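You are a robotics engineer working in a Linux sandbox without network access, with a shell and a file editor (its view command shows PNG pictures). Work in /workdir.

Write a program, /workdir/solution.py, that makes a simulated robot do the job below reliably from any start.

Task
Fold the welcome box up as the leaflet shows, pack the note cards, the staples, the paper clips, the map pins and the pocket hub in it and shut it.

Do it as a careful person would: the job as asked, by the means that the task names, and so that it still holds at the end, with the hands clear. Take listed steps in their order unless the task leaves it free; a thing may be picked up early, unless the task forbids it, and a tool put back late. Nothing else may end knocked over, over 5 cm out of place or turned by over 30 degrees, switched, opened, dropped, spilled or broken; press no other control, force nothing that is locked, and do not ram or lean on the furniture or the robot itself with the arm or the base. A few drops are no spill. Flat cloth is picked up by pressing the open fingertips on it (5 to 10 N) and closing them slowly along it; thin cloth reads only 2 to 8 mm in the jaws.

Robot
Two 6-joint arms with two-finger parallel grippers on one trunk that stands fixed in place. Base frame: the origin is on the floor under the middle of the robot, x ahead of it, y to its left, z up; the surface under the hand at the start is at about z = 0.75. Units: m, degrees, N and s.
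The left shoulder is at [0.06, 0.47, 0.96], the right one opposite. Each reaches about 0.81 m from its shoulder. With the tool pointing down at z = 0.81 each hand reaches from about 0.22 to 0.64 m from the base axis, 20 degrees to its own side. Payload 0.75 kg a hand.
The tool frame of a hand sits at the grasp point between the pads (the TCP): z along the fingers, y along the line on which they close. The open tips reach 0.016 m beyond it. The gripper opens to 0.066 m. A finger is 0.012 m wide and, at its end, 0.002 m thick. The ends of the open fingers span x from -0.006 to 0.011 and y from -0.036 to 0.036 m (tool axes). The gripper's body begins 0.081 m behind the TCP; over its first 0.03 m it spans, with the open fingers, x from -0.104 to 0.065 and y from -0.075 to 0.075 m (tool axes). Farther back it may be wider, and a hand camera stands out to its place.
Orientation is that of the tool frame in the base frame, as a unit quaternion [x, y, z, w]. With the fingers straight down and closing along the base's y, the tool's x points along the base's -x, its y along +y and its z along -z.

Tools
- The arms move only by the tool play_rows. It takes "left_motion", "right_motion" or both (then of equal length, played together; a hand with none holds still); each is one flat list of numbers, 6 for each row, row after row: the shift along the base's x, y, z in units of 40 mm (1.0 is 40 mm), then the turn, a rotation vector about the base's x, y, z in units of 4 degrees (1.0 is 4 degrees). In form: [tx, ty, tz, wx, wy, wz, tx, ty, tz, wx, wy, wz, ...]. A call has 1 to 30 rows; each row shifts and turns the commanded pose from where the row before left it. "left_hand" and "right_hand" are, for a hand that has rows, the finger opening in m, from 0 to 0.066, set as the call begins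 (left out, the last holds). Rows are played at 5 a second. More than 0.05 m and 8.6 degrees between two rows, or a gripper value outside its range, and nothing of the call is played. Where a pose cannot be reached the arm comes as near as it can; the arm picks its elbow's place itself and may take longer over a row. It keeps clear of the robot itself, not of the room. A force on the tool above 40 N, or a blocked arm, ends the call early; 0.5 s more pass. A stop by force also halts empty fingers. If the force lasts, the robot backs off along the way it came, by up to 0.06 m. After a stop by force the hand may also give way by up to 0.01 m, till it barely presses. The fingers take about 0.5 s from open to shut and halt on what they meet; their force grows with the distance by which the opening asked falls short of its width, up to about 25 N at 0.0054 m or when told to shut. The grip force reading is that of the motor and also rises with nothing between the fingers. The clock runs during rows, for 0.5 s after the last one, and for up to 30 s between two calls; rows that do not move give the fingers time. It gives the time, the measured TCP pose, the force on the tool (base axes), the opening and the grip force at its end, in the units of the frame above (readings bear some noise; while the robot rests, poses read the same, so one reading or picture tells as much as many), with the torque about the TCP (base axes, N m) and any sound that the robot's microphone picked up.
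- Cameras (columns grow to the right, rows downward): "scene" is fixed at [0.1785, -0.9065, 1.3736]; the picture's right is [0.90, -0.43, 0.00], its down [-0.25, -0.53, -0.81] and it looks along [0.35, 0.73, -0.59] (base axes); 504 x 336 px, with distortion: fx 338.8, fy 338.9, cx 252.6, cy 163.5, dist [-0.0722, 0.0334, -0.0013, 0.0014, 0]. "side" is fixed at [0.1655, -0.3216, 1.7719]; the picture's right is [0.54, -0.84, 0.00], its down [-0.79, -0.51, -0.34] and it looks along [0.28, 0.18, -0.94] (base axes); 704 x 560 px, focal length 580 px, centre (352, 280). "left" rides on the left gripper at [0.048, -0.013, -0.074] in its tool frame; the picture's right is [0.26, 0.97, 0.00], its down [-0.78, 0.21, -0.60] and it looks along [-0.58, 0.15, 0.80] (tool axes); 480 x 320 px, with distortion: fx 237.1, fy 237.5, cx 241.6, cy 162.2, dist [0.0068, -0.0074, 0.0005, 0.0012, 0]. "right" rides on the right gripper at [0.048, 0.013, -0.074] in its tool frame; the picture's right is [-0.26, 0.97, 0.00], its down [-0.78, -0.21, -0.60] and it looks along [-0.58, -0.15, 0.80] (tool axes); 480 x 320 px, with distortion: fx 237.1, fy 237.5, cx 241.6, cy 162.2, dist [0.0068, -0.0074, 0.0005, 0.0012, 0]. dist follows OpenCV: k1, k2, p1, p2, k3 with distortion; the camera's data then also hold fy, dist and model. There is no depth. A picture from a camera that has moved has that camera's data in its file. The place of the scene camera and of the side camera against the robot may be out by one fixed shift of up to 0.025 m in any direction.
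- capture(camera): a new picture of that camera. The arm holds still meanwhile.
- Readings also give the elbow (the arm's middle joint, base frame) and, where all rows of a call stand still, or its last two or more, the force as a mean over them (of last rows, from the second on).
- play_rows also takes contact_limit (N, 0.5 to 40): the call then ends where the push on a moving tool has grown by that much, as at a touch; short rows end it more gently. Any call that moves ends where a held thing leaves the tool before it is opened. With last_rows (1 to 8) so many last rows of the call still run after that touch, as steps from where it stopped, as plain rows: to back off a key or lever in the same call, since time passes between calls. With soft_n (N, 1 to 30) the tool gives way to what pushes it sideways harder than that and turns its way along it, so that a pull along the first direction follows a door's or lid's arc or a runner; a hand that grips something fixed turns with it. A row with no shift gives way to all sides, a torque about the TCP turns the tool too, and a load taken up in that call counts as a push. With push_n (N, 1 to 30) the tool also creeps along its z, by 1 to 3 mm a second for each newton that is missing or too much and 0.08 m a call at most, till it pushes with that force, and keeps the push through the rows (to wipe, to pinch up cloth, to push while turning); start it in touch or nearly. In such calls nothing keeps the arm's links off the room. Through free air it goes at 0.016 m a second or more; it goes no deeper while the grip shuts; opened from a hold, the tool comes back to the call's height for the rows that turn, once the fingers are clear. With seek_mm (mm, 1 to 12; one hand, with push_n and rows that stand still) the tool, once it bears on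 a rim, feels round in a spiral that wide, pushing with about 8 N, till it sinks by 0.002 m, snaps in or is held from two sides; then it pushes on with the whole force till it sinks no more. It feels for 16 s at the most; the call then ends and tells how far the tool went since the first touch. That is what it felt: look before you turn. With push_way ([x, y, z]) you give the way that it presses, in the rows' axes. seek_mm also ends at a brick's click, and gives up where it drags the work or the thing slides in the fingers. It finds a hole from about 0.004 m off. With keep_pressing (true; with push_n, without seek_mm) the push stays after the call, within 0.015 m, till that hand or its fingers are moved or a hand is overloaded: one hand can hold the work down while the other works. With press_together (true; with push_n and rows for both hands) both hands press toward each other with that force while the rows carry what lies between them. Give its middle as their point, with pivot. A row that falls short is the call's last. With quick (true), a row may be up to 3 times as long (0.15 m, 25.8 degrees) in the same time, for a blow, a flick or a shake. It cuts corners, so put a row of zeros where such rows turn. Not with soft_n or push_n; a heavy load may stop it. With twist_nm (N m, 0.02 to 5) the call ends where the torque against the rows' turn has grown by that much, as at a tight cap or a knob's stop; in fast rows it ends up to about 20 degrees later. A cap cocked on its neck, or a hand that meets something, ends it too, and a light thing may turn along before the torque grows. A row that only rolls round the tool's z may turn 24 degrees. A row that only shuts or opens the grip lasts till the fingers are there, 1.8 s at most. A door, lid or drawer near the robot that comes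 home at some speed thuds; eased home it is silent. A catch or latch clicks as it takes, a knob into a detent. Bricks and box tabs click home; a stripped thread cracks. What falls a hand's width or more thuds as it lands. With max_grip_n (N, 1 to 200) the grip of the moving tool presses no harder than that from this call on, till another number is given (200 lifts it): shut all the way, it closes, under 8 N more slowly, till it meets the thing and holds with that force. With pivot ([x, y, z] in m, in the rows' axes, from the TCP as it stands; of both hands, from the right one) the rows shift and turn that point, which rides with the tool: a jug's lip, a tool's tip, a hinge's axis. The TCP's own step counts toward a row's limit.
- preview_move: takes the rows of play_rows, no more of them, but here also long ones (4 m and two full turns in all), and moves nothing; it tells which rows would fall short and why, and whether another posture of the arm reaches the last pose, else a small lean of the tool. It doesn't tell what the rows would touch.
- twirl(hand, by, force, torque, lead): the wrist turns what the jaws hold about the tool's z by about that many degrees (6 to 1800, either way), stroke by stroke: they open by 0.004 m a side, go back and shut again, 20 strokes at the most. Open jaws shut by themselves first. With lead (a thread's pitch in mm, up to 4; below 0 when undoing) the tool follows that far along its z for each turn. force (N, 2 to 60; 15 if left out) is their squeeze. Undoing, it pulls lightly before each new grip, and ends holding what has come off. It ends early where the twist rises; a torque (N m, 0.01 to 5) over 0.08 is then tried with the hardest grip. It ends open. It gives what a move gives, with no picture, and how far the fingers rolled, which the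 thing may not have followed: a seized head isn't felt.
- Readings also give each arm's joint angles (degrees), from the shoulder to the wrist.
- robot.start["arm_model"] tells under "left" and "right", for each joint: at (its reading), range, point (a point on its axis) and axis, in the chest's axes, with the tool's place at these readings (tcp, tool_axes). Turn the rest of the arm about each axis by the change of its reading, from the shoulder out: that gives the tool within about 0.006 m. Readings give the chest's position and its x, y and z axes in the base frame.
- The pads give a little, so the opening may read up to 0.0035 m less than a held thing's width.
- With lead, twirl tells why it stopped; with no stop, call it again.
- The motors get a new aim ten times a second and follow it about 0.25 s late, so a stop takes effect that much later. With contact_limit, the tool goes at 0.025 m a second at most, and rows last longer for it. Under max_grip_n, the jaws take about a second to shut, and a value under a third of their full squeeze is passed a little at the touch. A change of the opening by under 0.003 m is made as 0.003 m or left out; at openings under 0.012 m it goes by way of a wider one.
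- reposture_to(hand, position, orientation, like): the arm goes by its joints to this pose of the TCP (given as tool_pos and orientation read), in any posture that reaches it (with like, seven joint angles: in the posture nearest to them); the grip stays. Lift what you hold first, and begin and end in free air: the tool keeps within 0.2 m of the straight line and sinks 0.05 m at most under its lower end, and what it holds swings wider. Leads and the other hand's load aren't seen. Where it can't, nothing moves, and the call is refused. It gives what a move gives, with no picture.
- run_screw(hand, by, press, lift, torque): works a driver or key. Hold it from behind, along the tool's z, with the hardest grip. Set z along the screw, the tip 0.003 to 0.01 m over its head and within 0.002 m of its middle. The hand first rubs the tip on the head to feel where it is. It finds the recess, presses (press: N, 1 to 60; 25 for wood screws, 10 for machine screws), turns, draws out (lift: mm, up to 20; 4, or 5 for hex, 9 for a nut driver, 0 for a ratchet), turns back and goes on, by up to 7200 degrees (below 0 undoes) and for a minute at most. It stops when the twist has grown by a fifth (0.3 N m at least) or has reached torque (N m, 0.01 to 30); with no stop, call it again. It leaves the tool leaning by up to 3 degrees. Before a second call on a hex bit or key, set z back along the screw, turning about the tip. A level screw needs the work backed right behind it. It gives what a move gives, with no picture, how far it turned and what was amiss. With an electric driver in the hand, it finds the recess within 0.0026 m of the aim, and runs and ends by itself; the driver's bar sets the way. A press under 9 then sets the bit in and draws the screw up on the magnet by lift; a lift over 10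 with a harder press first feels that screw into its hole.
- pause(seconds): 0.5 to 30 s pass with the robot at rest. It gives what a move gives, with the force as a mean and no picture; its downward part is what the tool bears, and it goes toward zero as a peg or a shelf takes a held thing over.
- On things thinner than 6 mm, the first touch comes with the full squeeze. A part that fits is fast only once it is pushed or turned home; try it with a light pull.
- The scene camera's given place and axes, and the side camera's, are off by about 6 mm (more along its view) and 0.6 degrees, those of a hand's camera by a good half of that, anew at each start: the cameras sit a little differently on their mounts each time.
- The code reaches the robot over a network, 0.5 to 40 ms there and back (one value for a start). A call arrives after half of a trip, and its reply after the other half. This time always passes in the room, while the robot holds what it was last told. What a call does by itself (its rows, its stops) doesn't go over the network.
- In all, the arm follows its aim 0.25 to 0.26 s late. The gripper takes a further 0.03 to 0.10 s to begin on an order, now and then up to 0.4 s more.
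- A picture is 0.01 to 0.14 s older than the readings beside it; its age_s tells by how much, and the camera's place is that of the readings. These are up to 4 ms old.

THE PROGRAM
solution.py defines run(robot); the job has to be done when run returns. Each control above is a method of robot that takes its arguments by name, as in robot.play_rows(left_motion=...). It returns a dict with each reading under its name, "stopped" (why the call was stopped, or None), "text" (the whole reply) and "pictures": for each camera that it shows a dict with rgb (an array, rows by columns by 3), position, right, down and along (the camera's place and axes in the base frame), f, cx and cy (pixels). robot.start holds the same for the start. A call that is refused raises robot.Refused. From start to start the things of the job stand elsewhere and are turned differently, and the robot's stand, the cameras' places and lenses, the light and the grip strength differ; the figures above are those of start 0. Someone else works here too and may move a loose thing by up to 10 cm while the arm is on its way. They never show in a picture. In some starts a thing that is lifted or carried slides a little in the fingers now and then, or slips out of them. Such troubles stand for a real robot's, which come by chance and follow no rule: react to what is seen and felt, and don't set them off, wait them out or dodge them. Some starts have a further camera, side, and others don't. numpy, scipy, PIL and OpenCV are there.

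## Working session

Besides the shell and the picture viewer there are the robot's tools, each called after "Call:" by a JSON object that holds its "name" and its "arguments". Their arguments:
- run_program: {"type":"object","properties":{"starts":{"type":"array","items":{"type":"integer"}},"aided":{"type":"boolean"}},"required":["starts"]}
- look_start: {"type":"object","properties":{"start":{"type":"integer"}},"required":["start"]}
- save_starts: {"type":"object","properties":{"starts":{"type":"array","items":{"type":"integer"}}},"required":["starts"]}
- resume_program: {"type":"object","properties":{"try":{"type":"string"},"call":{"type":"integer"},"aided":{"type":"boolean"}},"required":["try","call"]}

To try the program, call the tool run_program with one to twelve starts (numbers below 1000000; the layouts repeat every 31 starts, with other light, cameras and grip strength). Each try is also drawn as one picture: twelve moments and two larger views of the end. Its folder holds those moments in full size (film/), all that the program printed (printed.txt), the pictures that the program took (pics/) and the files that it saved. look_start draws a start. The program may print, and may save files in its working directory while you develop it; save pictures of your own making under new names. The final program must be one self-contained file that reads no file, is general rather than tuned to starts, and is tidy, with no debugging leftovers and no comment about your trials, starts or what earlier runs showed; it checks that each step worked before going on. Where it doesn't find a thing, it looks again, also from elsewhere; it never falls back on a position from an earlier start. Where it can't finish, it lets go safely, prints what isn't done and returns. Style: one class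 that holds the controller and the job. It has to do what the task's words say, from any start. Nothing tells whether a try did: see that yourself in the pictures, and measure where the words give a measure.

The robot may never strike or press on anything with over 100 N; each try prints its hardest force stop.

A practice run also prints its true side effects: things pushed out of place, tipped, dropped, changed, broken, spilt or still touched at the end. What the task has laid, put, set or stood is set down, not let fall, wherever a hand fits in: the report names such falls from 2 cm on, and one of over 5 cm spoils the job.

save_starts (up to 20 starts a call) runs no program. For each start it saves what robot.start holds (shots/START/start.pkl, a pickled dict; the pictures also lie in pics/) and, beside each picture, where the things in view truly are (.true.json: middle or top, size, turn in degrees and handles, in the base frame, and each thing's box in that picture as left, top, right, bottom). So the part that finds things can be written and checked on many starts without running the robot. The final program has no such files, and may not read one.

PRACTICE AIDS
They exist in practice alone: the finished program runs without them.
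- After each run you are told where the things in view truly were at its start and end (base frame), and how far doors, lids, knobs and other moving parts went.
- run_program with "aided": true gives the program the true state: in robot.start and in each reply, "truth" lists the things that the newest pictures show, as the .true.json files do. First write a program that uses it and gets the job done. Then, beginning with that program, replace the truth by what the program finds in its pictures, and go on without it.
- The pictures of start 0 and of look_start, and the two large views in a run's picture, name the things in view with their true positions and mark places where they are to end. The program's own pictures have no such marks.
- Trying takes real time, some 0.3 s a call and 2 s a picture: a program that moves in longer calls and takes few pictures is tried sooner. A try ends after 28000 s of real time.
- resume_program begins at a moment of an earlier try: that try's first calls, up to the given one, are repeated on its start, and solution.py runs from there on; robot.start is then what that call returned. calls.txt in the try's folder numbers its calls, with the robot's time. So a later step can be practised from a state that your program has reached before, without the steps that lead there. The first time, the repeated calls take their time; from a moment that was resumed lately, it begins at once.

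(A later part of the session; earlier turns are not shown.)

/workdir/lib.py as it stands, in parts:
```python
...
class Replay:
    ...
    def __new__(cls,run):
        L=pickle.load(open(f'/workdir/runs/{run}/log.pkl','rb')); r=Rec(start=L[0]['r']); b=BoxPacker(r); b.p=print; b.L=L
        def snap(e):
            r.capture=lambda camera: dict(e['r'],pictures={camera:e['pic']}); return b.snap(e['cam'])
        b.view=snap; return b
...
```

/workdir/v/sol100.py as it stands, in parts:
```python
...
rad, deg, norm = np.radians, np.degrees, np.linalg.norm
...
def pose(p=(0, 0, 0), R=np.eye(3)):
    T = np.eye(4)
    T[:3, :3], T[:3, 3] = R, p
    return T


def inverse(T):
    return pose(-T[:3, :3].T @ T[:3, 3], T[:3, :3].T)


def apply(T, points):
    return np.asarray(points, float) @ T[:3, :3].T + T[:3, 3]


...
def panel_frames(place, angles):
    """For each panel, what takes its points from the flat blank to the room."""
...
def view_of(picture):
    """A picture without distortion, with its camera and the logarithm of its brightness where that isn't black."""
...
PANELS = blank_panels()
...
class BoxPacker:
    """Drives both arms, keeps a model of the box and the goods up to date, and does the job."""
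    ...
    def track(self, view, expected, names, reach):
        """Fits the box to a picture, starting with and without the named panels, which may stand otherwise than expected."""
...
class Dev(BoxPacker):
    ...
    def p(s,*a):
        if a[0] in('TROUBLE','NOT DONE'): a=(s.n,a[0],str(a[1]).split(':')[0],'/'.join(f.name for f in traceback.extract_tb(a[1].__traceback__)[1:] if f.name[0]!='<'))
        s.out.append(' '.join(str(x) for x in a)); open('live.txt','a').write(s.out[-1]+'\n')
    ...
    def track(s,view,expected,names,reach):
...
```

```bash
cd /workdir && cat p/3see.py && sed -n 1,175p p/1see.py
```

```text
    # ------------------------------------------------------------------ seeing

    def snap(self, camera):
        """A new picture; one from a hand gets its true place, and the fingers are blanked out."""
        view = view_of(self.call("capture", camera=camera)["pictures"][camera])
        if camera in self.arm:
            view.hand, view.q, view.read = camera, self.read_joints(camera), view.pose
            view.seat = inverse(self.read_pose(camera)) @ view.read
            points = hand_points(round(self.opening(camera), 3))[0]
            for side in (1, -1):
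                finger = apply(self.read_pose(camera), points[(side * points[:, 1] >= 0) & (points[:, 2] > -0.06)])
                cv2.fillConvexPoly(view.hidden, cv2.convexHull(np.int32(project(view, finger))), np.nan)
            view.shade, view.pose = view.shade + view.hidden, self.true_camera(view)
        return view

    def true_camera(self, view):
        arm = self.arm[view.hand]
        return arm.mount @ forward(view.hand, view.q + arm.offset) @ inverse(forward(view.hand, view.q)) @ view.read @ arm.eye

    def viewpoints(self, hand, target, distances, swings=(0,)):
        """Joint angles at which the hand's camera sees a point of the room past the fingers."""
        found = []
        for distance, tilt, swing, roll in product(distances, (-15, 5, 25, 40, 52), swings, range(-150, 151, 30)):
            q = joints_for(hand, leaning(hand, target, tilt, roll, swing) @ pose((0, 0, TIP - distance)) @ inverse(SIGHT))
            easy = joint_room(q) > 15 and q[4] > rad(20) and (abs(q[:4]) < rad([75, 90, 135, 110])).all()
            if easy and self.room(hand, [q], WIDE, ()) > 0.025:
                found.append(q)
        return found

    def peer(self, hand, target, distance, above, tried=()):
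        """A picture of a point from as nearly above another as the arm easily gets, in a posture unlike the tried views'."""
        options = [q for q in self.viewpoints(hand, target, (distance, distance + 0.06)) if all(norm(q - view.q) > 0.8 for view in tried)]
        if not options:
            raise Trouble(f"the {hand} hand gets no new view")
        q = min(options, key=lambda q: norm(q - self.arm[hand].q) + 8 * norm((forward(hand, q) @ SIGHT)[:2, 3] - above[:2]))
        self.travel(hand, forward(hand, q), opening=WIDE, max_grip_n=200)
        return self.snap(hand)

    def survey(self):
        """Finds the blank, and learns from pictures of it how far the joints and the hands' cameras are off."""
        for hand in SHOULDER:
            self.sync(hand)
        for attempt in range(3):
            for hand in SHOULDER:
                self.park(hand)
            scene = self.snap("side" if attempt == 1 and "side" in self.robot.start["pictures"] else "scene")
            places = [pose((0.45, 0, TABLE), rot_z(rad(a))) for a in range(0, 360, 2)]
            self.place = search_box(scene, places, self.angle, np.array([0.2, 0.45]), 0.004)[0]
            views = [view for hand in SHOULDER for view in self.circle_blank(hand)]
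            if self.calibrate(views):
                rough = search_box(scene, [self.place], self.angle, 0.06, 0.004)[0]
                scene.pose = self.place @ inverse(rough) @ scene.pose
                scene.pose = fit_box(scene, self.place, self.angle, doubts_of(0.01, 0.5, 0, 0)).camera
                self.map_table(views + [scene])
                return self.map_table(views + [scene, self.peer(nearer_hand(self.tray), self.tray[:3, 3], 0.36, self.tray[:3, 3])])
        raise Trouble("the blank isn't to be found")

    def circle_blank(self, hand):
        """Pictures of the flat blank from postures that are far apart."""
        target = min(apply(self.place, [(0, -0.03, 0), (0, 0.06, 0)]), key=lambda point: norm(point - SHOULDER[hand]))
        options = [q for q in self.viewpoints(hand, target, (0.28, 0.38, 0.45), (-60, 0, 60)) if forward(hand, q)[2, 3] > TABLE + 0.17]
        chosen, views = options[:1], []
        while 0 < len(chosen) < 8:
            chosen.append(max(options, key=lambda q: norm((q - chosen) * (1, 1, 1, 1, 1, 0.6), axis=1).min()))
        for q in sorted(chosen, key=lambda q: q[5]):
            with suppress(Trouble):
                self.travel(hand, forward(hand, q), opening=WIDE)
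                views.append(self.snap(hand))
        self.park(hand)
        return views

    def place_view(self, view):
        """Works out from where against the flat blank a picture was taken; tells whether that came out clearly."""
        view.pose = self.true_camera(view)
        places = [self.place @ pose((0, 0, z), rot_matrix(rad(turn)))
                  for z, *turn in product((0, -0.013, 0.013), (0, -3.5, 3.5), (0, -3.5, 3.5), range(-8, 9, 2))]
        view.pose = self.place @ inverse(search_box(view, places, self.angle, 0.09, 0.003)[0]) @ view.pose
        for _ in range(2):
            fit = fit_box(view, self.place, self.angle, doubts_of(0.02, 3.5, 0, 0))
            view.pose = fit.camera
        spread = np.linalg.inv(fit.known[:6, :6] + np.eye(6)) + np.diag(doubts_of(0.0007, 0.13, 0, 0)[:6] ** 2)
        view.from_blank, view.trust = inverse(self.place) @ fit.camera, np.linalg.cholesky(np.linalg.inv(spread))
        return fit.hits > 35 and fit.share > 0.58

    def calibrate(self, views):
        """Fits the arms' mounts and zero errors, the cameras' seats and the blank's place; tells whether the pictures agree."""
        def misses(x):
            self.place = rough @ pose((*0.03 * x[:2], 0), rot_z(0.03 * x[2]))
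            for (hand, arm), own in zip(self.arm.items(), x[3:].reshape(2, 6, 3)):
                arm.offset = np.r_[0.012 * own[0], 0.04 * own[1]]
                arm.eye = pose((0.004, 0.004, 0.006) * own[2], rot_matrix(0.006 * own[3]))
                arm.mount = pose(SHOULDER[hand] + (0.007, 0.007, 0.003) * own[4], rot_matrix(0.006 * own[5])) @ pose(-SHOULDER[hand])
            errors = [inverse(self.place @ view.from_blank) @ self.true_camera(view) for view in placed]
            return np.reshape([np.r_[E[:3, 3], rot_vector(E[:3, :3])] @ view.trust for E, view in zip(errors, placed)], (-1, 6))

        def all_misses(x):
            return np.r_[x, misses(x).ravel(), np.ravel([project(own[0], CORNERS, own[0].seat @ self.arm[own[0].hand].eye) - pixels
                                                         for own, pixels in zip(by_hand, corners)])]

        rough, placed = self.place, []
        by_hand = [own for own in ([view for view in views if view.hand == hand] for hand in SHOULDER) if len(own) > 3]
        corners = [finger_corners(own) for own in by_hand]
        for _ in range(2):
            placed += [view for view in views if not any(view is other for other in placed) and self.place_view(view)]
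            while placed:
                off = norm(misses(least_squares(all_misses, np.zeros(39), method="lm").x), axis=1)
                if off.max() < 7:
                    break
                del placed[off.argmax()]
        self.p("cal", *off.round().astype(int))
        for view in views:
            view.pose = self.true_camera(view)
        return all(sum(view.hand == hand for view in placed) >= 5 for hand in SHOULDER)

    def map_table(self, views):
        """Finds the table's near edge and the tray: what is dark from everywhere isn't the table's top."""
        cell, low = 0.004, np.array([0.1, -0.7])
        points = grid(low, (0.85, 0.7), cell)
        around = apply(self.place, grid((-0.13, -0.16), (0.13, 0.3), 0.01, 0))
        light = np.fmax.reduce([sample(view.rgb.min(2), project(view, points))
                                / np.nanpercentile(sample(view.rgb.min(2), project(view, around)), 85) for view in views])
        top, ys = np.clip(light, 0.55, 0.8), np.linspace(-0.5, 0.3, 80)

        def rise(line):
            rows, columns = (np.polyval(line, ys) - low[0]) / cell, (ys - low[1]) / cell
            return np.nansum(sample(top, np.dstack([columns, rows + 2])) - sample(top, np.dstack([columns, rows - 2])))

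        self.near_limit = ys, np.polyval(max(product(np.arange(-0.3, 0.3, 0.01), np.arange(0.12, 0.42, cell)), key=rise), ys)
        dark = np.float32(light < 0.65) * (points[..., 0] > np.interp(points[..., 1], *self.near_limit))
        spots, window = [], grid((-0.2, -0.2), (0.201, 0.201), cell, 0)
        for turn in rad(range(0, 180, 2)):
            gap = outside(window @ rot_z(turn), -TRAY, TRAY)
            match = cv2.filter2D(dark, -1, np.float32(np.clip(-gap / 0.006, -1, 1) * (gap < 0.02)))
            match = cv2.blur(match, (5, 5)) * (norm(points - self.place[:3, 3], axis=2) < 0.5) * (points[..., 0] < 0.62)
            spots.append((match.max(), pose(points.reshape(-1, 3)[match.argmax()], rot_z(turn))))
        self.tray = max(spots, key=lambda spot: spot[0])[1]
        self.light = light

        # The table is known to be free as far back as the blank and the tray lie.
        blank = apply(self.place, grid((-0.149, -0.16), (0.15, 0.3), 0.0149, 0)).reshape(-1, 3)
        taken = np.vstack([blank, apply(self.tray, grid(-TRAY[:2] - 0.03, TRAY[:2] + 0.03, 0.01, 0)).reshape(-1, 3)])
        self.far_limit = ys, [np.max(taken[:, 0] + 0.03 - 0.6 * abs(taken[:, 1] - y), initial=max(0.555, x + 0.33)) for y, x in zip(*self.near_limit)]

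    def track(self, view, expected, names, reach):
        """Fits the box to a picture, starting with and without the named panels, which may stand otherwise than expected."""
        places = [self.place @ pose(R=rot_z(a)) for a in np.arange(-6 * reach, 6.01 * reach, 0.025)]
        fits = []
        for angles in (expected, expected | dict.fromkeys(names, np.nan))[:1 + bool(names)]:
            loose = {name: 0.2 if angle == 0 else 2 for name, angle in angles.items()}
            place = search_box(view, places, angles, reach, 0.002)[0]
            place, angles = fit_box(view, place, angles, doubts_of(0.0006, 0.1, 0.005, 2, [*loose.values()])).place, dict(expected)
            for name in names:
                def clarity(angle):
                    return find_edges(view, view.pose, place, angles | {name: angle}, 2.5).clarity - 0.02 * abs(angle - expected[name])

                least = max(-50 if "ear" in name else -3, angles[name] - 80)
                angles[name], loose[name] = max(np.arange(least, min(125, angles[name] + 35), 2.0), key=clarity), 8
            fits.append(fit_box(view, place, angles, doubts_of(0.0006, 0.1, 0.005, 2, [*loose.values()])))
        fit = max(fits, key=lambda fit: fit.hits * fit.share)
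        fit.sure = (fit.share > 0.6 and fit.hits > 20 and fit.doubts[6:8].max() < 0.0015
                    and all(doubt < (3.5 if angle > 55 else 7) for doubt, angle in zip(fit.doubts[9:], fit.angles.values())))
        fit.angles |= {name: angle for name, angle in expected.items() if name not in names and not 0 < angle < 75}
        return fit

    def look(self, hand, *names, states=({},)):
        """Finds the box again, how the named panels stand and which state it is in; in doubt, from elsewhere too."""
        frames = panel_frames(self.place, self.angle)
        target = np.mean([apply(frames[name], np.mean(PANELS[name].extent, 0)) for name in ("floor", *names[:1])], 0)
        above = apply(self.crease(names[0], 0, True), (0.04 if "ear" in names[0] else 0.17, 0, 0)) if names else target
        views = []
        for distance, reach in ((0.3, 0.035), (0.3, 0.06), (0.38, 0.13), (0.33, 0.13), (0.27, 0.13)):
            views.append(self.peer(hand, target, distance, above, views))
            fits = [self.track(views[-1], self.angle | state, names, reach) for state in states]
            fit = max(fits, key=lambda fit: fit.hits * fit.share)
            if fit.sure:
                self.place, self.angle = fit.place, fit.angles
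                return views[-1]
        raise Trouble("the box can't be made out")


def blank_edges():
    """Short pieces of the blank's outline, creases and slots; fold names the panel that a crease turns."""
    pieces, names = [], list(PANELS)
    lines = [("floor", (x, -0.0765), (x + 0.034, -0.0765), True) for x in (-0.073, 0.039)]
    lines += [(name, a, b, False) for name, panel in PANELS.items() for a, b in zip(panel.outline, np.roll(panel.outline, -1, 0))]
    for name, a, b, slot in lines:
        run = np.subtract(b, a)
        n, out = round(norm(run) / 0.014), unit((run[1], -run[0]))
        for middle in (a + run * (i + 0.5) / n for i in range(n)):
            beside = [other for other, panel in PANELS.items() if name in (panel.parent, other) or other == PANELS[name].parent
                      if cv2.pointPolygonTest(np.float32(panel.outline), tuple(middle + 0.001 * out), False) > 0]
            fold = -1 if slot or not beside else max(names.index(name), names.index(beside[0]))
            pieces.append((names.index(name), fold, slot, (*middle, BOARD / 2), (*run / n, 0), (*out, 0)))
    return Rec(**{key: np.array(column) for key, column in zip(("panel", "fold", "slot", "middle", "run", "out"), zip(*pieces))})


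def view_of(picture):
    """A picture without distortion, with its camera and the logarithm of its brightness where that isn't black."""
    K = np.array([[picture["f"], 0, picture["cx"]], [0, picture.get("fy", picture["f"]), picture["cy"]], [0, 0, 1]])
    rgb = cv2.undistort(picture["rgb"], K, np.array(picture.get("dist", np.zeros(5)), float)).astype(np.float32)
    grey = rgb @ np.float32([0.2, 0.35, 0.45])
    black = cv2.morphologyEx(np.uint8(cv2.blur(grey, (3, 3)) < 0.27 * np.percentile(grey, 85)), cv2.MORPH_OPEN, np.ones((7, 7)))
    shade = np.where(cv2.dilate(black, np.ones((5, 5))), np.nan, np.log(grey + 8))
    R = Rotation.from_matrix(np.c_[picture["right"], picture["down"], picture["along"]]).as_matrix()
    return Rec(rgb=rgb, shade=shade, hidden=np.zeros_like(grey), K=K, pose=pose(picture["position"], R))


def project(view, points, camera=None):
    rays = apply(inverse(view.pose if camera is None else camera), points) @ view.K.T
    return rays[..., :2] / np.maximum(rays[..., 2:], 1e-3)


def sample(image, pixels):
    values = cv2.remap(image, np.float32(pixels).reshape(len(pixels), -1, 2), None, cv2.INTER_LINEAR, borderValue=[np.nan] * 3)
    return values.reshape(pixels.shape[:-1] + image.shape[2:])


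def grid(low, high, cell, z=TABLE):
    """Points of a level plane, with x by rows and y by columns."""
    return np.stack(np.meshgrid(*(np.arange(a, b, cell) for a, b in zip(low, high)), [z], indexing="ij"), -1)[:, :, 0]


def on_panels(place, angles, panels, points):
    frames = np.array(list(panel_frames(place, angles).values()))[panels]
    return np.einsum("nij,nj->ni", frames[:, :3, :3], points) + frames[:, :3, 3]


def edges_in_sight(eye, place, angles):
    """The pieces of edge that show from a point: as a dark line, as the end of the white, or as a change of shade."""
    frames = panel_frames(place, angles)
    eyes = np.array([apply(inverse(frame), eye) for frame in frames.values()])
    ray = eyes[EDGES.panel] - EDGES.middle
    outward, folds = (ray * EDGES.out).sum(1), np.array([*angles.values(), 90])[EDGES.fold]
    cut = (EDGES.fold < 0) & ~EDGES.slot & (outward > 0.35 * abs(ray[:, 2]))
    point = EDGES.middle + np.outer(~cut * np.sign(ray[:, 2]), (0, 0, BOARD / 2))
    room = on_panels(place, angles, EDGES.panel, point)
    groove = (abs(folds) <= 35) & (EDGES.fold == EDGES.panel) & (ray[:, 2] > 0) & (point[:, 1] > -0.08)
    shows = (groove | (abs(folds) > 35)) & np.isfinite(room[:, 0])
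    for panel, frame, there in zip(PANELS.values(), frames.values(), eyes):
        local = apply(inverse(frame), room)
        share = (BOARD / 2 - local[:, 2]) / (there[2] - local[:, 2] + 1e-9)
        through = local + share[:, None] * (there - local)
        shows &= ~((abs(share - 0.5) < 0.5) & (outside(through, *panel.extent) < 0) & (abs(local[:, 2] - BOARD / 2) > 1e-5))
    kind = np.select((cut | EDGES.slot, groove, (EDGES.fold < 0) & (apply(inverse(place), room)[:, 2] < 0.008)), (LINE, GROOVE, RIM), STEP)
    return Rec(panel=EDGES.panel[shows], point=point[shows], run=EDGES.run[shows], out=EDGES.out[shows], kind=kind[shows],
               free=EDGES.fold[shows] < 0)


def edge_maps(shade):
    """How strongly each kind of edge shows in a picture, for sixteen directions across it."""
    known = np.float32(np.isfinite(shade))
    smooth = cv2.GaussianBlur(np.nan_to_num(shade), (0, 0), 1.1) / (cv2.GaussianBlur(known, (0, 0), 1.1) + 1e-6)
    known, maps = cv2.erode(known, np.ones((3, 3))), []
    for a in np.arange(16) * np.pi / 8:
        def across(image):
            return np.tensordot(np.float32([np.cos(a), np.sin(a)]), np.gradient(image), 1)

        u, v = np.tensordot(rot_z(-a)[:2, :2], np.mgrid[-4:5, -4:5], 1)
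        kernel = np.exp(-2 * u ** 2) * (abs(v) < 4.1)
        slope = cv2.filter2D(across(smooth), -1, kernel / kernel.sum())
        maps.append([cv2.dilate(np.clip(strength * known, 0, 1), np.ones((2, 2))) for strength in (30 * across(slope), -35 * slope, 20 * abs(slope))])
    maps = np.float32(maps)
    return np.float32([[m - cv2.blur(m, (21, 21)) * known for m in kinds] for kinds in maps])


def search_box(view, places, angles, reach, cell):
    """Tries places of the box with all level shifts within reach; gives the best one and its score."""
    eye, low = view.pose[:3, 3], places[0][:2, 3] - reach - 0.37
    maps = edge_maps(sample(view.shade, project(view, grid(low, places[0][:2, 3] + reach + 0.37, cell))))
    shifts, best = [np.arange(-r, r, cell) for r in np.broadcast_to(reach, 2)], (-1, None)
    for place in places:
        seen = edges_in_sight(eye, place, angles)
        middle, end, out = (on_panels(place, angles, seen.panel, seen.point + d) for d in (0, seen.run, 0.001 * seen.out))
        scale = (eye[2] - TABLE) / np.maximum(eye[2] - middle[:, 2], 0.02)
        middle, end, out = (eye[:2] + (p - eye)[:, :2] * (eye[2] - TABLE) / np.maximum(eye[2] - p[:, 2:], 0.02) for p in (middle, end, out))
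        normal = (end - middle) @ [[0, 1], [-1, 0]]
        normal *= np.sign((normal * (out - middle)).sum(1))[:, None]
        way = np.round(np.arctan2(normal[:, 1], normal[:, 0]) * 8 / np.pi).astype(int) % 16
        rows, columns = (np.clip((middle[:, k, None] + np.outer(scale, shifts[k]) - low[k]) / cell + 1, 0, maps.shape[2 + k] - 1).astype(int) for k in (0, 1))
        rows = ((way * 3 + seen.kind % 3)[:, None] * maps.shape[2] + rows) * maps.shape[3]
        score = np.tensordot(np.float32(WEIGHT[seen.kind]), maps.take(rows[:, :, None] + columns[:, None]), 1)
        i, j = np.unravel_index(score.argmax(), score.shape)
        if score[i, j] > best[0]:
            best = score[i, j], pose((shifts[0][i], shifts[1][j], 0)) @ place
    return best[::-1]


def find_edges(view, camera, place, angles, reach):
    """Looks up to reach pixels across each piece of edge; gives where it is found and how clearly."""
    seen = edges_in_sight(camera[:3, 3], place, angles)
    middle, end, out = (project(view, on_panels(place, angles, seen.panel, seen.point + d), camera) for d in (0, 0.1 * seen.run, 0.001 * seen.out))
    normal = (end - middle) @ [[0, 1], [-1, 0]]
    normal *= (np.where((normal * (out - middle)).sum(1) < 0, -1, 1) / (norm(normal, axis=1) + 1e-9))[:, None]
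    steps = np.arange(-reach - 5, reach + 5.1, 0.5)
    profile = sample(view.shade, middle[:, None, None] + steps[:, None, None] * normal[:, None, None]
                     + np.linspace(-4.5, 4.5, 9)[:, None] * (end - middle)[:, None, None]).mean(2)
    slope = np.gradient(gaussian_filter1d(profile, 1.5, truncate=2.5), axis=1)
    narrow, wide = (np.gradient(gaussian_filter1d(slope, width, truncate=2), axis=1) for width in (1.5, 3.5))
    strength = np.choose(seen.kind[:, None], (110 * narrow, -70 * slope, 70 * abs(slope), 550 * wide))
    a, b, c = strength[:, 9:-11], strength[:, 10:-10], strength[:, 11:-9]
    rating = np.where((b > a) & (b >= c), np.minimum(b, 2) * np.exp(-(steps[10:-10] / reach) ** 2), 0)
    k, n = rating.argmax(1), np.arange(len(rating))
    shift = steps[10 + k] + np.nan_to_num(0.25 * (a - c) / np.minimum(a - 2 * b + c, -1e-6))[n, k].clip(-0.5, 0.5)
    seen.normal, seen.pixel, seen.open = normal, middle + shift[:, None] * normal, np.isfinite(b[:, b.shape[1] // 2])
    apart = middle[:, None] - middle
    alone = seen.open / np.exp(-(apart ** 2).sum(2) / 30 - (apart * normal).sum(2) ** 2 / 9).sum(1)
    seen.worth = alone * WEIGHT[seen.kind]
    seen.weight = seen.worth * np.where(rating[n, k] > 0, np.clip(1.3 * b[n, k] - 0.3, 0, 1), 0)
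    found = np.nan_to_num(b[n, k] * np.exp(-(shift / reach) ** 2)) * (rating[n, k] > 0)
    seen.clarity = (alone * seen.free) @ (np.minimum(found, 1) - 0.4 + (seen.kind == LINE) * np.clip(found / 2 - 1, 0, 1))
    return seen


def finger_corners(views):
    """The pixels of the open fingertips' inner corners: the fingers are what is dark in all of a hand's pictures."""
    light, view = np.max([view.rgb.mean(2) / np.percentile(view.rgb, 85) for view in views], 0), views[0]
    corners = []
    for corner in CORNERS:
        near, beyond = project(view, [corner, corner * (1.2, 0.96, 1)], view.seat)
        pixels = grid(near - 30, near + 30, 0.25)[..., :2]
        pixels = pixels[sample(light, pixels) < 0.62]
        corners.append(pixels[np.argsort(pixels @ (beyond - near))[-12:]].mean(0) if len(pixels) else near)
    return np.array(corners)


def doubts_of(camera_shift, camera_turn, box_shift, box_turn, angles=0):
    """How far each value of a fit may be off, from metres and degrees."""
    return 1e-6 + np.r_[[camera_shift] * 3, [rad(camera_turn)] * 3, box_shift, box_shift, rad(box_turn), np.broadcast_to(angles, len(PANELS))]


def fit_box(view, place, angles, doubts):
    """Fits the camera (6 values), the box's place (3) and its angles to the edges in a picture, each within its doubt."""
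    def state(x):
        x = x * doubts
        return (view.pose @ pose(x[:3], rot_matrix(x[3:6])), place @ pose((*x[6:8], 0), rot_z(x[8])),
                {name: a + d for (name, a), d in zip(angles.items(), x[9:])})

    def misses(x):
        camera, *box = state(x)
        return ((project(view, on_panels(*box, seen.panel, seen.point), camera) - seen.pixel) * seen.normal).sum(1)

    x, ones = np.zeros(len(doubts)), np.eye(len(doubts))
    for reach in (7, 5, 4, 3, 2.5, 2.5):
        seen = find_edges(view, *state(x), reach)
        miss = misses(x)
        slopes, step = np.array([(misses(x + 0.01 * d) - miss) * 100 for d in ones]).T, 0 * x
        for width in (0.6, 0.35, 0.25, 0.25):
            weight = 2 * seen.weight ** 2 / (1 + ((miss + slopes @ step) / (width * reach)) ** 2) ** 2
            known = slopes.T * weight @ slopes
            step = -np.linalg.solve(known + ones, slopes.T @ (weight * miss) + x)
        x = x + step
    camera, place, angles = state(x)
    hits = seen.weight * (abs(miss + slopes @ step) < 1)
```

```bash
cd /workdir && sed -n 175,182p p/1see.py && cat t26.py lib.py && ls runs | tail -50 && cat oo && sed -n 1,75p p/1geom.py
```

```text
    hits = seen.weight * (abs(miss + slopes @ step) < 1)
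    return Rec(camera=camera, place=place, angles=angles, known=known / np.outer(doubts, doubts), seen=seen, miss=miss + slopes @ step,
               doubts=doubts * np.sqrt(np.diag(np.linalg.inv(known + ones))), hits=hits.sum(),
               share=hits.sum() / (seen.worth.sum() + 1e-6))


def looks_like(view, colour):
    """The logarithm of a picture's colours, and how well each pixel has this hue, or is dark and has none."""
import pickle,sys,glob
from solution import *
L={"front wall": 90.0, "wall top": 78.0, "inner wall": 101.0}; S={"front wall": 52.0, "wall top": 47.0, "inner wall": 60.0}
for r in sorted(glob.glob('runs/089*')):
  for e in pickle.load(open(r+'/log.pkl','rb')):
    t=e.get('track')
    if t and t['angle']['inner wall']>50 and 'front wall' in t['names']:
        v=view_of(e['pic']); v.pose=t['pose']; v.shade[np.unpackbits(t['mask']).reshape(v.shade.shape)>0]=np.nan
        b=BoxPacker.__new__(BoxPacker); b.place=t['place']; o=[]
        for H in (L,S):
            b.angle=t['angle']|H|{'left side':89.5,'right side':89.5}; f=b.track(v,(),0.035); o+=[f.sure,round(f.hits),round(f.share,2),round(f.hits*f.share),'|']
        print(r[-2:],e['tag'],e['truth']['front wall']['now'],*o)
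import glob,pickle,json,time,sys
for f in sorted(glob.glob('/workdir/p/1*.py')): exec(open(f).read())
exec(''.join(open(f).read() for f in sorted(glob.glob('/workdir/p/[2-9]*.py'))))
np.set_printoptions(precision=4,suppress=True,linewidth=200)
FLAT={n:0.0 for n in PANELS}
def things(n):
    return {t['name'].replace('welcome box ',''):t for c in ('left','right','side','scene') for f in glob.glob(f'/workdir/shots/{n}/pics/000_{c}.true.json') for t in json.load(open(f))['things']}
def truebox(tr,fresh=None):
    a=[(0,0)];b=[tr['welcome box']['centre'][:2]]
    for k,p in PANELS.items():
        if p.parent=='floor' and k in tr and (fresh is None or k in fresh): a.append(p.crease[:2,3]);b.append(tr[k]['pivot'][:2])
    a=np.array(a)@[1,1j];b=np.array(b)@[1,1j]
    yaw=np.angle(((b-b.mean())*np.conj(a-a.mean())).sum()+0.004*np.exp(1j*rad(tr['welcome box']['yaw']))); c=b.mean()-a.mean()*np.exp(1j*yaw)
    return pose([c.real,c.imag,0.75],rot_z(yaw))
def perr(A,B): return np.r_[(A[:2,3]-B[:2,3])*1000,deg(wrap(heading(A)-heading(B)))].round(1)
def draw(view,fit,z=1):
    im=cv2.resize(np.clip(view.rgb*230/np.percentile(view.rgb,98),0,255).astype(np.uint8),None,fx=z,fy=z,interpolation=cv2.INTER_CUBIC); s=fit.seen
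    for p,k,w,m,o in zip(project(view,on_panels(fit.place,fit.angles,s.panel,s.point),fit.camera),s.kind,s.weight,fit.miss,s.open):
        if o: cv2.circle(im,tuple(int(v) for v in ((p+.5)*z-.5)*16),18,[(0,255,0),(0,200,255),(255,255,0),(0,140,0)][k] if w>0.1 and abs(m)<1 else (255,0,0),-1,cv2.LINE_AA,4)
    return im
def montage(ims,n=3,w=1440):
    ims=[cv2.resize(i,ims[0].shape[1::-1]) for i in ims]
    while len(ims)%n: ims.append(ims[0]*0)
    im=np.vstack([np.hstack(ims[i:i+n]) for i in range(0,len(ims),n)])
    cv2.imwrite('/workdir/v/a.png',cv2.resize(im,None,fx=w/im.shape[1],fy=w/im.shape[1],interpolation=cv2.INTER_AREA)[...,::-1])
class Replay:
    """BoxPacker on logged pictures"""
    def __new__(cls,run):
        L=pickle.load(open(f'/workdir/runs/{run}/log.pkl','rb')); r=Rec(start=L[0]['r']); b=BoxPacker(r); b.p=print; b.L=L
        def snap(e):
            r.capture=lambda camera: dict(e['r'],pictures={camera:e['pic']}); return b.snap(e['cam'])
        b.view=snap; return b
cv2.imwrite('/workdir/v/a.png',np.zeros((8,8,3),np.uint8))
def draw_good(im,v,g,T,z=1,c=(255,255,255)):
    P=(project(v,apply(T,np.array([(1,1,2),(1,-1,2),(-1,-1,2),(-1,1,2)])*g.size/2))+.5)*z-.5
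    for p in P: cv2.circle(im,tuple(int(x) for x in p*16),28,c,-1,cv2.LINE_AA,4)
    return P.mean(0)
087_start20
088_start20
089_start31
089_start34
089_start37
089_start43
089_start60
090_start31
091_start31
092_start31
093_start31
094_start37
095_start37
096_start37
097_start37
098_start37
099_start37
100_start31
100_start63
100_start64
100_start66
100_start67
100_start68
100_start69
100_start71
100_start72
100_start73
101_start31
102_start31
103_start31
104_start31
105_start31
106_start31
107_start31
108_start31
108_start66
108_start67
108_start69
108_start71
108_start73
109_start31
110_start31
110_start66
110_start69
110_start71
110_start73
111_start31
111_start66
111_start69
111_start71
#!/usr/bin/env python3
"""very short digest of runs"""
import sys,glob,re,os
n=sys.argv[1] if len(sys.argv)>1 and sys.argv[1]!='-' else sorted(os.listdir('/workdir/runs'))[-1][:3]
for r in sorted(glob.glob(f'/workdir/runs/{n}*')):
    o=['==',r[14:]]; last=None; uns=0
    for l in open(r+'/out.txt'):
        w=l.split()
        if m:=re.match(r'([a-z ]+) (?:hold|turn) (\d+) set (\S+)',l):
            k=''.join(x[0] for x in m[1].split()); v=str(round(float(m[3])))
            if k==last and o[-1][-1].isdigit(): o[-1]+=','+v
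            else: o.append(k+':'+v)
            last=k
        elif m:=re.match(r'(\d+) look \w (UNSURE)? \d+ \S+ err (\S+) (\S+) (\S+)([^@]*)',l):
            if m[2]: uns+=1
            else:
                b=[x for x in m[6].split() if abs(int(re.search(r'[+-]\d+',x)[0]))>5]+[f'{m[3]},{m[4]}mm']*(abs(complex(float(m[3]),float(m[4])))>5)
                if b: o.append(f'({m[1]} '+' '.join(b)+')')
        elif w[1:2] in(['STOP'],['TROUBLE'],['NOT']) or w[0] in('EXC','lid','clicks','END','real') or 'NOTE' in l and 'click' not in l: o.append('['+' '.join(w).replace('TROUBLE the','').replace('right arm stopped','').replace('left arm stopped','').replace('/move/play','')[:130]+']')
    print(*o,'unsure',uns)
"""Folds a roll-end mailer box, packs five goods into it and shuts it."""
import re
from contextlib import suppress
from functools import lru_cache, partial
from itertools import product
from types import SimpleNamespace as Rec

import cv2
import numpy as np
from scipy.ndimage import gaussian_filter1d
from scipy.optimize import least_squares
from scipy.spatial import cKDTree
from scipy.spatial.transform import Rotation

rad, deg, norm = np.radians, np.degrees, np.linalg.norm
TABLE = 0.75
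TRAY = np.array([0.085, 0.15, 0.008])                     # half width, half length, height
OTHER = {"left": "right", "right": "left"}

# The arms: shoulders, joint signs, limits and axes, link masses (link, kg, centre).
SHOULDER = {"left": np.array([0.06, 0.47, 0.96]), "right": np.array([0.06, -0.47, 0.96])}
JOINT_SIGN = {"left": np.array([-1.0, 1, 1, -1, 1, -1]), "right": np.ones(6)}
JOINT_LOW = rad([-175, -104, 2, -175, -105, -175])
JOINT_HIGH = rad([175, 70, 178, 175, 126, 175])
JOINT_AXIS = (2, 1, 1, 2, 1, 2)
MASSES = ((1, 0.79, (0.02, 0, 0.22)), (2, 0.32, (0, 0, 0.105)), (3, 0.41, (0, 0, 0.05)),
          (4, 0.12, (0, 0, 0.047)), (5, 0.6, (-0.012, 0, -0.11)))
GIVE = np.array([1.0, 0.27, 0.27, 2.0, 1.1, 5])           # degrees per N m of a push
SAG = np.array([0, 0.17, 0.22, 1.0, 0.6, 5])              # degrees per N m of these masses
STICK = np.array([0.25, 0.1, 0.22, 0.1, 0.13, 0.25])      # degrees lost to friction
STICK_LOAD = np.array([0, 0.095, 0.07, 0, 0, 0])          # more of them per N m
TIP, WIDE = 0.016, 0.066                                  # fingertip beyond the TCP; full opening
GOOD, POOR = -6, -45                                      # scores of a way that needs no bettering, and of a useless one
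SHIFT_COST = (40, 40, 6)                                  # off the score for sliding the box, per m and per radian

# The blank, lying flat: origin under the middle of its floor, y toward the lid.
BOARD = 0.0028
FRONT = ("front wall", "wall top", "inner wall")
RAISED, SPRUNG, LOCKED, SEATED = (dict(zip(FRONT, angles)) for angles in ((45, 30, 3), (52, 47, 60), (90, 78, 101), (90, 90, 90)))
FLOOR_HOLDS = [(x, y, BOARD) for x, y in ((0, 0.02), (0, 0.05), (0.035, 0.012), (-0.035, 0.012), (0, 0.072), (0, 0.005))]

# The goods: length, width and height, colour, and their places on the box's floor.
GOODS = {"map pins": Rec(size=(0.048, 0.036, 0.02), colour=(0.4, 0.3, -0.8), berth=(0.054, 0.039)),
         "staples": Rec(size=(0.064, 0.036, 0.017), colour=(-0.7, 0, 0.7), berth=(0.054, -0.025)),
         "paper clips": Rec(size=(0.054, 0.038, 0.02), colour=(0.8, -0.4, -0.4), berth=(-0.055, -0.028)),
         "note cards": Rec(size=(0.088, 0.054, 0.018), colour=(-0.7, 0.7, 0), berth=(0, 0.008)),
         "pocket hub": Rec(size=(0.056, 0.034, 0.017), colour=None, berth=(-0.054, 0.035))}

# Rolling the front wall shut: the outer fingertip out from and above its crease, tilt, opening, push inward and down.
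LOCKING = [(0.1, 0.025, 50, 0.042, 0, 0), (0.066, 0.025, 50, 0.042, 1, 0), (0.047, 0.029, 50, 0.05, 2, 0),
           (0.02, 0.029, 50, 0.05, 5, 2), (0.01, 0.027, 50, 0.046, 6, 6), (0.004, 0.023, 50, 0.042, 4, 8),
           (0.003, 0.019, 45, 0.042, 3, 9), (0.003, 0.021, 32, 0.046, 7, 9), (0.003, 0.024, 17, 0.046, 6, 9),
           (0.003, 0.021, 10, 0.042, 2, 8), (0.003, 0.016, 3, 0.035, 2, 7), (0.002, 0.009, -4, 0.029, 2, 10),
           (0.002, 0.006, -7, 0.029, 1, 15), (0.002, 0.006, -7, 0.029, 1, 1), (0.002, 0.006, -7, 0.009, 0, 0)]
# Bringing the lid over: the angles of the back wall and the lid, the fingertips' way along the lid, the tool's tilt.
SWEEP = [(60, 4, 0.095, 65), (80, 6, 0.06, 60), (90, 10, 0.045, 55), (90, 25, 0.042, 54), (90, 40, 0.042, 53),
         (90, 50, 0.046, 52), (90, 58, 0.05, 52)]


def both_sides(half):
    return half + [(-x, y) for x, y in half[::-1]]


def blank_panels():
    """Each panel's parent, a point of its crease, its way out from there, and its outline."""
    panels = {
        "floor": (None, (0, 0), (1, 0), both_sides([(0.1015, -0.0816), (0.1015, 0.0816)])),
        "front wall": ("floor", (0, -0.0816), (0, -1), both_sides([(0.1023, -0.1295), (0.1023, -0.0816)])),
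        "wall top": ("front wall", (0, -0.1295), (0, -1), both_sides([(0.099, -0.1364), (0.099, -0.1295)])),
        "inner wall": ("wall top", (0, -0.1364), (0, -1), both_sides(
            [(0.039, -0.1835), (0.041, -0.1868), (0.072, -0.1868), (0.074, -0.1835), (0.0954, -0.1835), (0.099, -0.1364)])),
        "back wall": ("floor", (0, 0.0816), (0, 1), both_sides([(0.101, 0.0816), (0.101, 0.1291)])),
        "lid": ("back wall", (0, 0.1291), (0, 1), both_sides([(0.0968, 0.1291), (0.0968, 0.2823)])),
        "lid flap": ("lid", (0, 0.2823), (0, 1), both_sides([(0.0922, 0.2823), (0.08, 0.321)])),
    }
```

```bash
cd /workdir && cat > t29.py <<'EOF'
"""build offline set of track entries"""
import pickle,glob
S=[]
for r in sorted(glob.glob('runs/089*')+glob.glob('runs/1[01]*')):
    try: L=pickle.load(open(r+'/log.pkl','rb'))
    except Exception as e: print(r,e); continue
    for e in L:
        t=e.get('track')
        if t and 'welcome box' in e['fresh']:
            S.append(dict(run=r[5:],tag=e['tag'],pic=e['pic'],track=t,truth={k:e['truth'][k] for k in e['fresh']}))
pickle.dump(S,open('v/trackset.pkl','wb')); print(len(S))
from collections import Counter
print(Counter(e['track']['names'] for e in S))
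EOF
python3 t29.py; cat > t30.py <<'EOF'
"""evaluate track on the offline set"""
from lib import *
from multiprocessing import Pool
S=pickle.load(open('v/trackset.pkl','rb'))
def load(e):
    t=e['track']; v=view_of(e['pic']); v.pose=t['pose']; v.shade[np.unpackbits(t['mask']).reshape(v.shade.shape)>0]=np.nan
    b=BoxPacker.__new__(BoxPacker); b.place=t['place']; b.angle=t['angle']
    return b,v,t
def one(i):
    e=S[i]; b,v,t=load(e); f=b.track(v,t['angle'],t['names'],t['reach'])
    n=t['names'][0]
    c=panel_frames(f.place,f.angles)[PANELS[n].parent]@PANELS[n].crease; eye=apply(inverse(c),v.pose[:3,3])
    return i,e['run'],e['tag'],n,round(t['angle'][n]),round(e['truth'][n]['now']),round(f.angles[n]),f.sure,round(deg(np.arctan2(eye[2],eye[0]))),round(eye[1]*100),round(norm(eye)*100)
if __name__=='__main__':
    I=[i for i,e in enumerate(S) if e['track']['names'] and 'ear' not in e['track']['names'][0] and e['track']['names'][0] in e['truth']]
    with Pool(2) as p: R=p.map(one,I)
    pickle.dump(R,open('v/trackres.pkl','wb'))
    print(len(R))
    for r in R:
        if abs(r[5]-r[6])>5 or r[5]<12: print(*r)
EOF
time OMP_NUM_THREADS=1 python3 t30.py
```

```text
686
Counter({(): 172, ('left side',): 109, ('right side',): 73, ('front wall', 'wall top'): 57, ('wall top',): 47, ('left back ear',): 33, ('right back ear',): 28, ('left front ear',): 28, ('right front ear',): 28, ('left lid wing',): 26, ('back wall', 'lid'): 20, ('right lid wing',): 18, ('lid flap',): 17, ('front wall',): 15, ('front wall', 'wall top', 'inner wall'): 15})
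365
0 089_start31 64 left side 0 0 2 True 95 -2 31
1 089_start31 80 left side 2 0 2 True 95 -2 31
2 089_start31 96 left side 2 0 2 True 94 -2 31
3 089_start34 66 right side 29 9 15 True 88 12 30
7 089_start34 132 left side 29 5 7 True 102 -3 31
25 089_start34 350 wall top 29 19 59 False 89 -6 29
26 089_start34 352 wall top 29 19 28 True 101 1 37
29 089_start34 414 front wall 90 90 82 False 104 1 32
30 089_start34 416 front wall 90 90 80 True 86 -4 31
31 089_start34 425 front wall 80 89 32 False 100 2 32
34 089_start34 453 left lid wing 29 5 5 True 110 1 29
35 089_start34 470 left lid wing 34 46 33 False 111 0 29
36 089_start34 472 left lid wing 34 46 33 False 101 9 32
45 089_start34 587 lid flap 29 0 2 True 104 -10 31
46 089_start34 604 lid flap 31 1 4 True 105 -10 30
47 089_start34 621 lid flap 33 38 11 True 105 -10 31
62 089_start37 64 left side 29 6 15 True 102 -3 32
83 089_start37 323 wall top 29 10 10 True 100 2 31
84 089_start37 340 wall top 39 30 36 True 102 2 31
87 089_start37 404 front wall 90 52 25 False 104 1 32
88 089_start37 406 front wall 90 52 20 False 84 -4 31
89 089_start37 408 front wall 90 52 38 False 101 1 46
91 089_start37 412 front wall 90 52 11 False 102 2 29
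92 089_start37 414 front wall 90 52 11 False 101 2 32
93 089_start37 416 front wall 90 52 34 False 100 2 32
94 089_start37 418 front wall 90 52 40 False 98 1 40
95 089_start37 420 front wall 90 52 36 False 100 0 41
96 089_start37 422 front wall 90 52 86 False 85 -4 28
97 089_start37 424 front wall 90 52 87 False 84 -5 31
101 089_start37 432 front wall 90 52 15 False 100 1 29
102 089_start37 434 front wall 90 52 17 False 99 1 32
103 089_start37 436 front wall 90 52 40 False 99 1 38
105 089_start37 440 front wall 90 52 14 False 115 7 36
106 089_start37 442 front wall 90 52 17 False 118 7 30
108 089_start43 77 right side 29 7 14 True 89 12 29
112 089_start43 142 left side 29 2 4 True 102 -3 31
113 089_start43 159 left side 33 33 26 True 101 -3 31
128 089_start43 325 wall top 29 21 29 True 102 1 30
131 089_start43 389 front wall 90 90 82 True 104 1 31
132 089_start43 398 front wall 82 89 37 False 102 3 31
142 089_start43 531 lid flap 29 0 1 True 106 -10 30
143 089_start43 549 lid flap 1 0 1 True 108 -3 31
144 089_start43 566 lid flap 30 36 16 True 105 -10 30
170 089_start60 158 left side 29 8 8 True 102 -3 31
187 089_start60 352 wall top 29 22 41 False 91 -7 29
188 089_start60 354 wall top 29 22 28 False 102 1 38
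193 089_start60 437 front wall 90 90 82 True 104 1 31
197 089_start60 474 left lid wing 29 42 29 False 101 9 31
206 089_start60 592 lid flap 29 38 16 True 104 -10 30
221 100_start31 69 left side 29 0 2 True 101 -3 32
222 100_start31 91 left side 31 0 3 True 101 -3 32
223 100_start31 112 left side 32 0 3 True 100 -3 32
224 100_start31 134 left side 32 1 30 True 101 -3 32
225 100_start31 155 left side 59 1 4 True 101 -3 33
226 100_start31 176 left side 33 26 16 False 98 -4 32
227 100_start31 178 left side 33 26 -9 True 90 6 31
233 100_start31 274 right side 29 0 3 True 92 13 31
234 100_start31 296 right side 32 3 4 True 91 13 31
250 100_start31 509 wall top 29 1 37 True 101 1 31
253 100_start31 540 front wall 1 0 -1 True 87 -7 30
255 100_start31 572 front wall 0 0 0 True 111 10 32
257 100_start31 603 front wall 0 0 0 True 111 10 32
259 100_start63 69 left side 29 10 12 True 101 -3 31
280 100_start63 389 wall top 40 19 26 True 101 2 31
296 100_start63 650 lid flap 29 34 18 False 104 -12 31
318 100_start64 161 left side 29 4 5 True 103 -1 31
322 100_start64 238 left side 84 88 109 True 96 -1 31
340 100_start64 433 wall top 29 22 29 False 90 -7 29
341 100_start64 435 wall top 29 22 28 False 102 1 39
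350 100_start64 566 left lid wing 29 41 29 False 109 0 29
351 100_start64 568 left lid wing 29 41 29 False 101 9 32
362 100_start64 762 back wall 13 9 8 True 74 -9 35
374 100_start66 69 left side 29 0 3 True 99 -3 32
375 100_start66 90 left side 32 2 24 True 100 -3 31
376 100_start66 110 left side 53 3 5 True 100 -3 32
382 100_start66 222 right side 29 4 6 True 97 2 31
398 100_start66 433 wall top 29 22 14 True 103 1 31
401 100_start66 485 front wall 10 7 7 True 112 10 31
402 100_start66 507 front wall 44 9 13 True 47 7 29
403 100_start66 515 front wall 13 9 8 True 112 10 31
407 100_start67 69 left side 29 3 5 True 102 -2 31
428 100_start67 371 wall top 29 9 28 True 101 1 30
430 100_start67 402 front wall 0 0 -1 True 110 10 30
432 100_start67 434 front wall 0 0 -1 True 98 3 30
434 100_start67 466 front wall 0 0 0 True 98 4 30
455 100_start68 358 wall top 29 12 29 True 101 1 30
457 100_start68 389 front wall 2 0 1 True 110 11 31
459 100_start68 421 front wall 2 0 1 True 99 3 30
461 100_start68 453 front wall 1 0 1 True 100 3 30
463 100_start69 67 left side 29 0 3 True 103 -3 32
464 100_start69 88 left side 32 5 10 True 102 -3 32
469 100_start69 194 right side 29 0 13 True 86 12 30
470 100_start69 215 right side 42 0 14 True 87 12 31
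471 100_start69 236 right side 43 0 15 True 87 12 30
472 100_start69 257 right side 44 0 11 True 87 12 31
473 100_start69 278 right side 40 3 9 True 87 12 31
490 100_start69 495 wall top 29 9 31 True 101 1 31
492 100_start69 526 front wall 1 0 1 True 88 -7 30
494 100_start69 559 front wall 1 0 1 True 100 4 31
496 100_start69 591 front wall 0 0 1 True 100 4 31
499 100_start71 79 left side 29 9 9 True 102 -1 31
522 100_start71 404 wall top 29 8 32 True 100 1 30
525 100_start71 444 front wall 2 0 0 True 112 10 31
527 100_start71 475 front wall 2 0 1 True 112 10 31
529 100_start71 506 front wall 2 0 1 True 112 10 31
532 100_start72 79 left side 29 3 10 True 103 -2 31
553 100_start72 386 wall top 29 20 26 True 102 1 31
559 100_start72 492 left lid wing 29 21 29 False 99 8 32
560 100_start72 494 left lid wing 29 21 28 True 100 9 32
582 100_start73 70 left side 29 7 7 True 73 -3 35
605 100_start73 408 front wall 44 3 21 True 97 -3 31
606 100_start73 410 front wall 21 3 20 True 97 -3 30
607 100_start73 434 front wall 44 4 18 True 97 -3 31
608 100_start73 436 front wall 18 4 19 True 97 -3 30
609 100_start73 460 front wall 44 3 20 True 97 -3 31
610 100_start73 462 front wall 20 3 20 True 97 -3 30
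611 100_start73 486 front wall 44 4 19 True 97 -4 31
612 101_start31 66 left side 15 0 2 True 101 -3 32
613 102_start31 69 left side 15 0 2 True 101 -4 32
614 103_start31 66 left side 15 0 3 True 100 -3 32
615 104_start31 67 left side 15 0 3 True 101 -3 31
617 104_start31 97 wall top 15 8 21 True 86 -6 30
618 105_start31 70 left side 15 0 2 True 100 -3 32
621 105_start31 105 wall top 15 -1 1 True 86 -5 33
622 106_start31 67 left side 15 3 5 True 100 -3 31
625 106_start31 99 wall top 15 0 13 True 86 -6 30
626 107_start31 73 left side 0 0 2 True 100 -3 31
627 107_start31 102 left side 2 0 1 True 100 -3 31
628 107_start31 128 left side 1 1 2 True 98 -3 31
629 108_start31 71 left side 25 0 3 True 100 -3 32
631 108_start31 104 wall top 25 8 17 True 87 -6 33
632 108_start66 70 left side 25 0 3 True 98 -3 31
633 108_start66 92 right side 25 8 6 True 96 2 31
636 108_start67 75 left side 25 9 12 True 102 -2 31
638 108_start67 112 wall top 25 17 23 True 90 -7 29
639 108_start69 67 left side 25 9 19 True 102 -3 32
642 108_start69 126 wall top 25 2 25 False 85 -6 30
643 108_start69 128 wall top 25 2 12 True 86 -6 29
644 108_start71 68 wall top 25 9 28 True 100 1 30
646 108_start71 106 left side 25 0 2 True 103 -2 31
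647 108_start73 75 wall top 25 3 12 True 105 -3 31
648 108_start73 97 left side 25 4 4 True 73 -3 35
650 108_start73 131 right side 25 15 7 True 82 -5 30
651 109_start31 75 left side 0 0 1 True 101 -3 31
653 110_start31 69 left side 25 0 2 True 100 -4 32
656 110_start66 90 right side 25 0 3 True 95 2 31
658 110_start66 123 wall top 25 0 1 True 101 13 31
659 110_start69 67 left side 25 4 9 True 102 -3 32
660 110_start69 88 right side 25 0 0 True 80 12 30
662 110_start69 120 wall top 25 7 24 False 86 -6 30
663 110_start69 122 wall top 25 7 24 True 100 1 37
664 110_start71 67 wall top 25 7 22 False 101 2 30
665 110_start71 69 wall top 25 7 20 True 90 -7 29
667 110_start71 101 left side 25 10 13 True 102 -2 31
673 111_start31 102 wall top 25 6 16 True 88 -6 30
675 111_start66 90 right side 25 6 23 True 96 2 31
677 111_start66 123 wall top 25 15 23 True 102 13 31
678 111_start69 67 left side 25 10 21 True 103 -3 32
679 111_start69 88 right side 25 4 3 True 81 12 30
681 111_start69 120 wall top 25 19 37 False 87 -6 30
683 111_start71 67 wall top 25 5 8 True 100 2 30
685 111_start71 99 left side 25 19 13 True 102 -2 31
real	4m2.380s
user	7m27.319s
sys	0m12.373s
```

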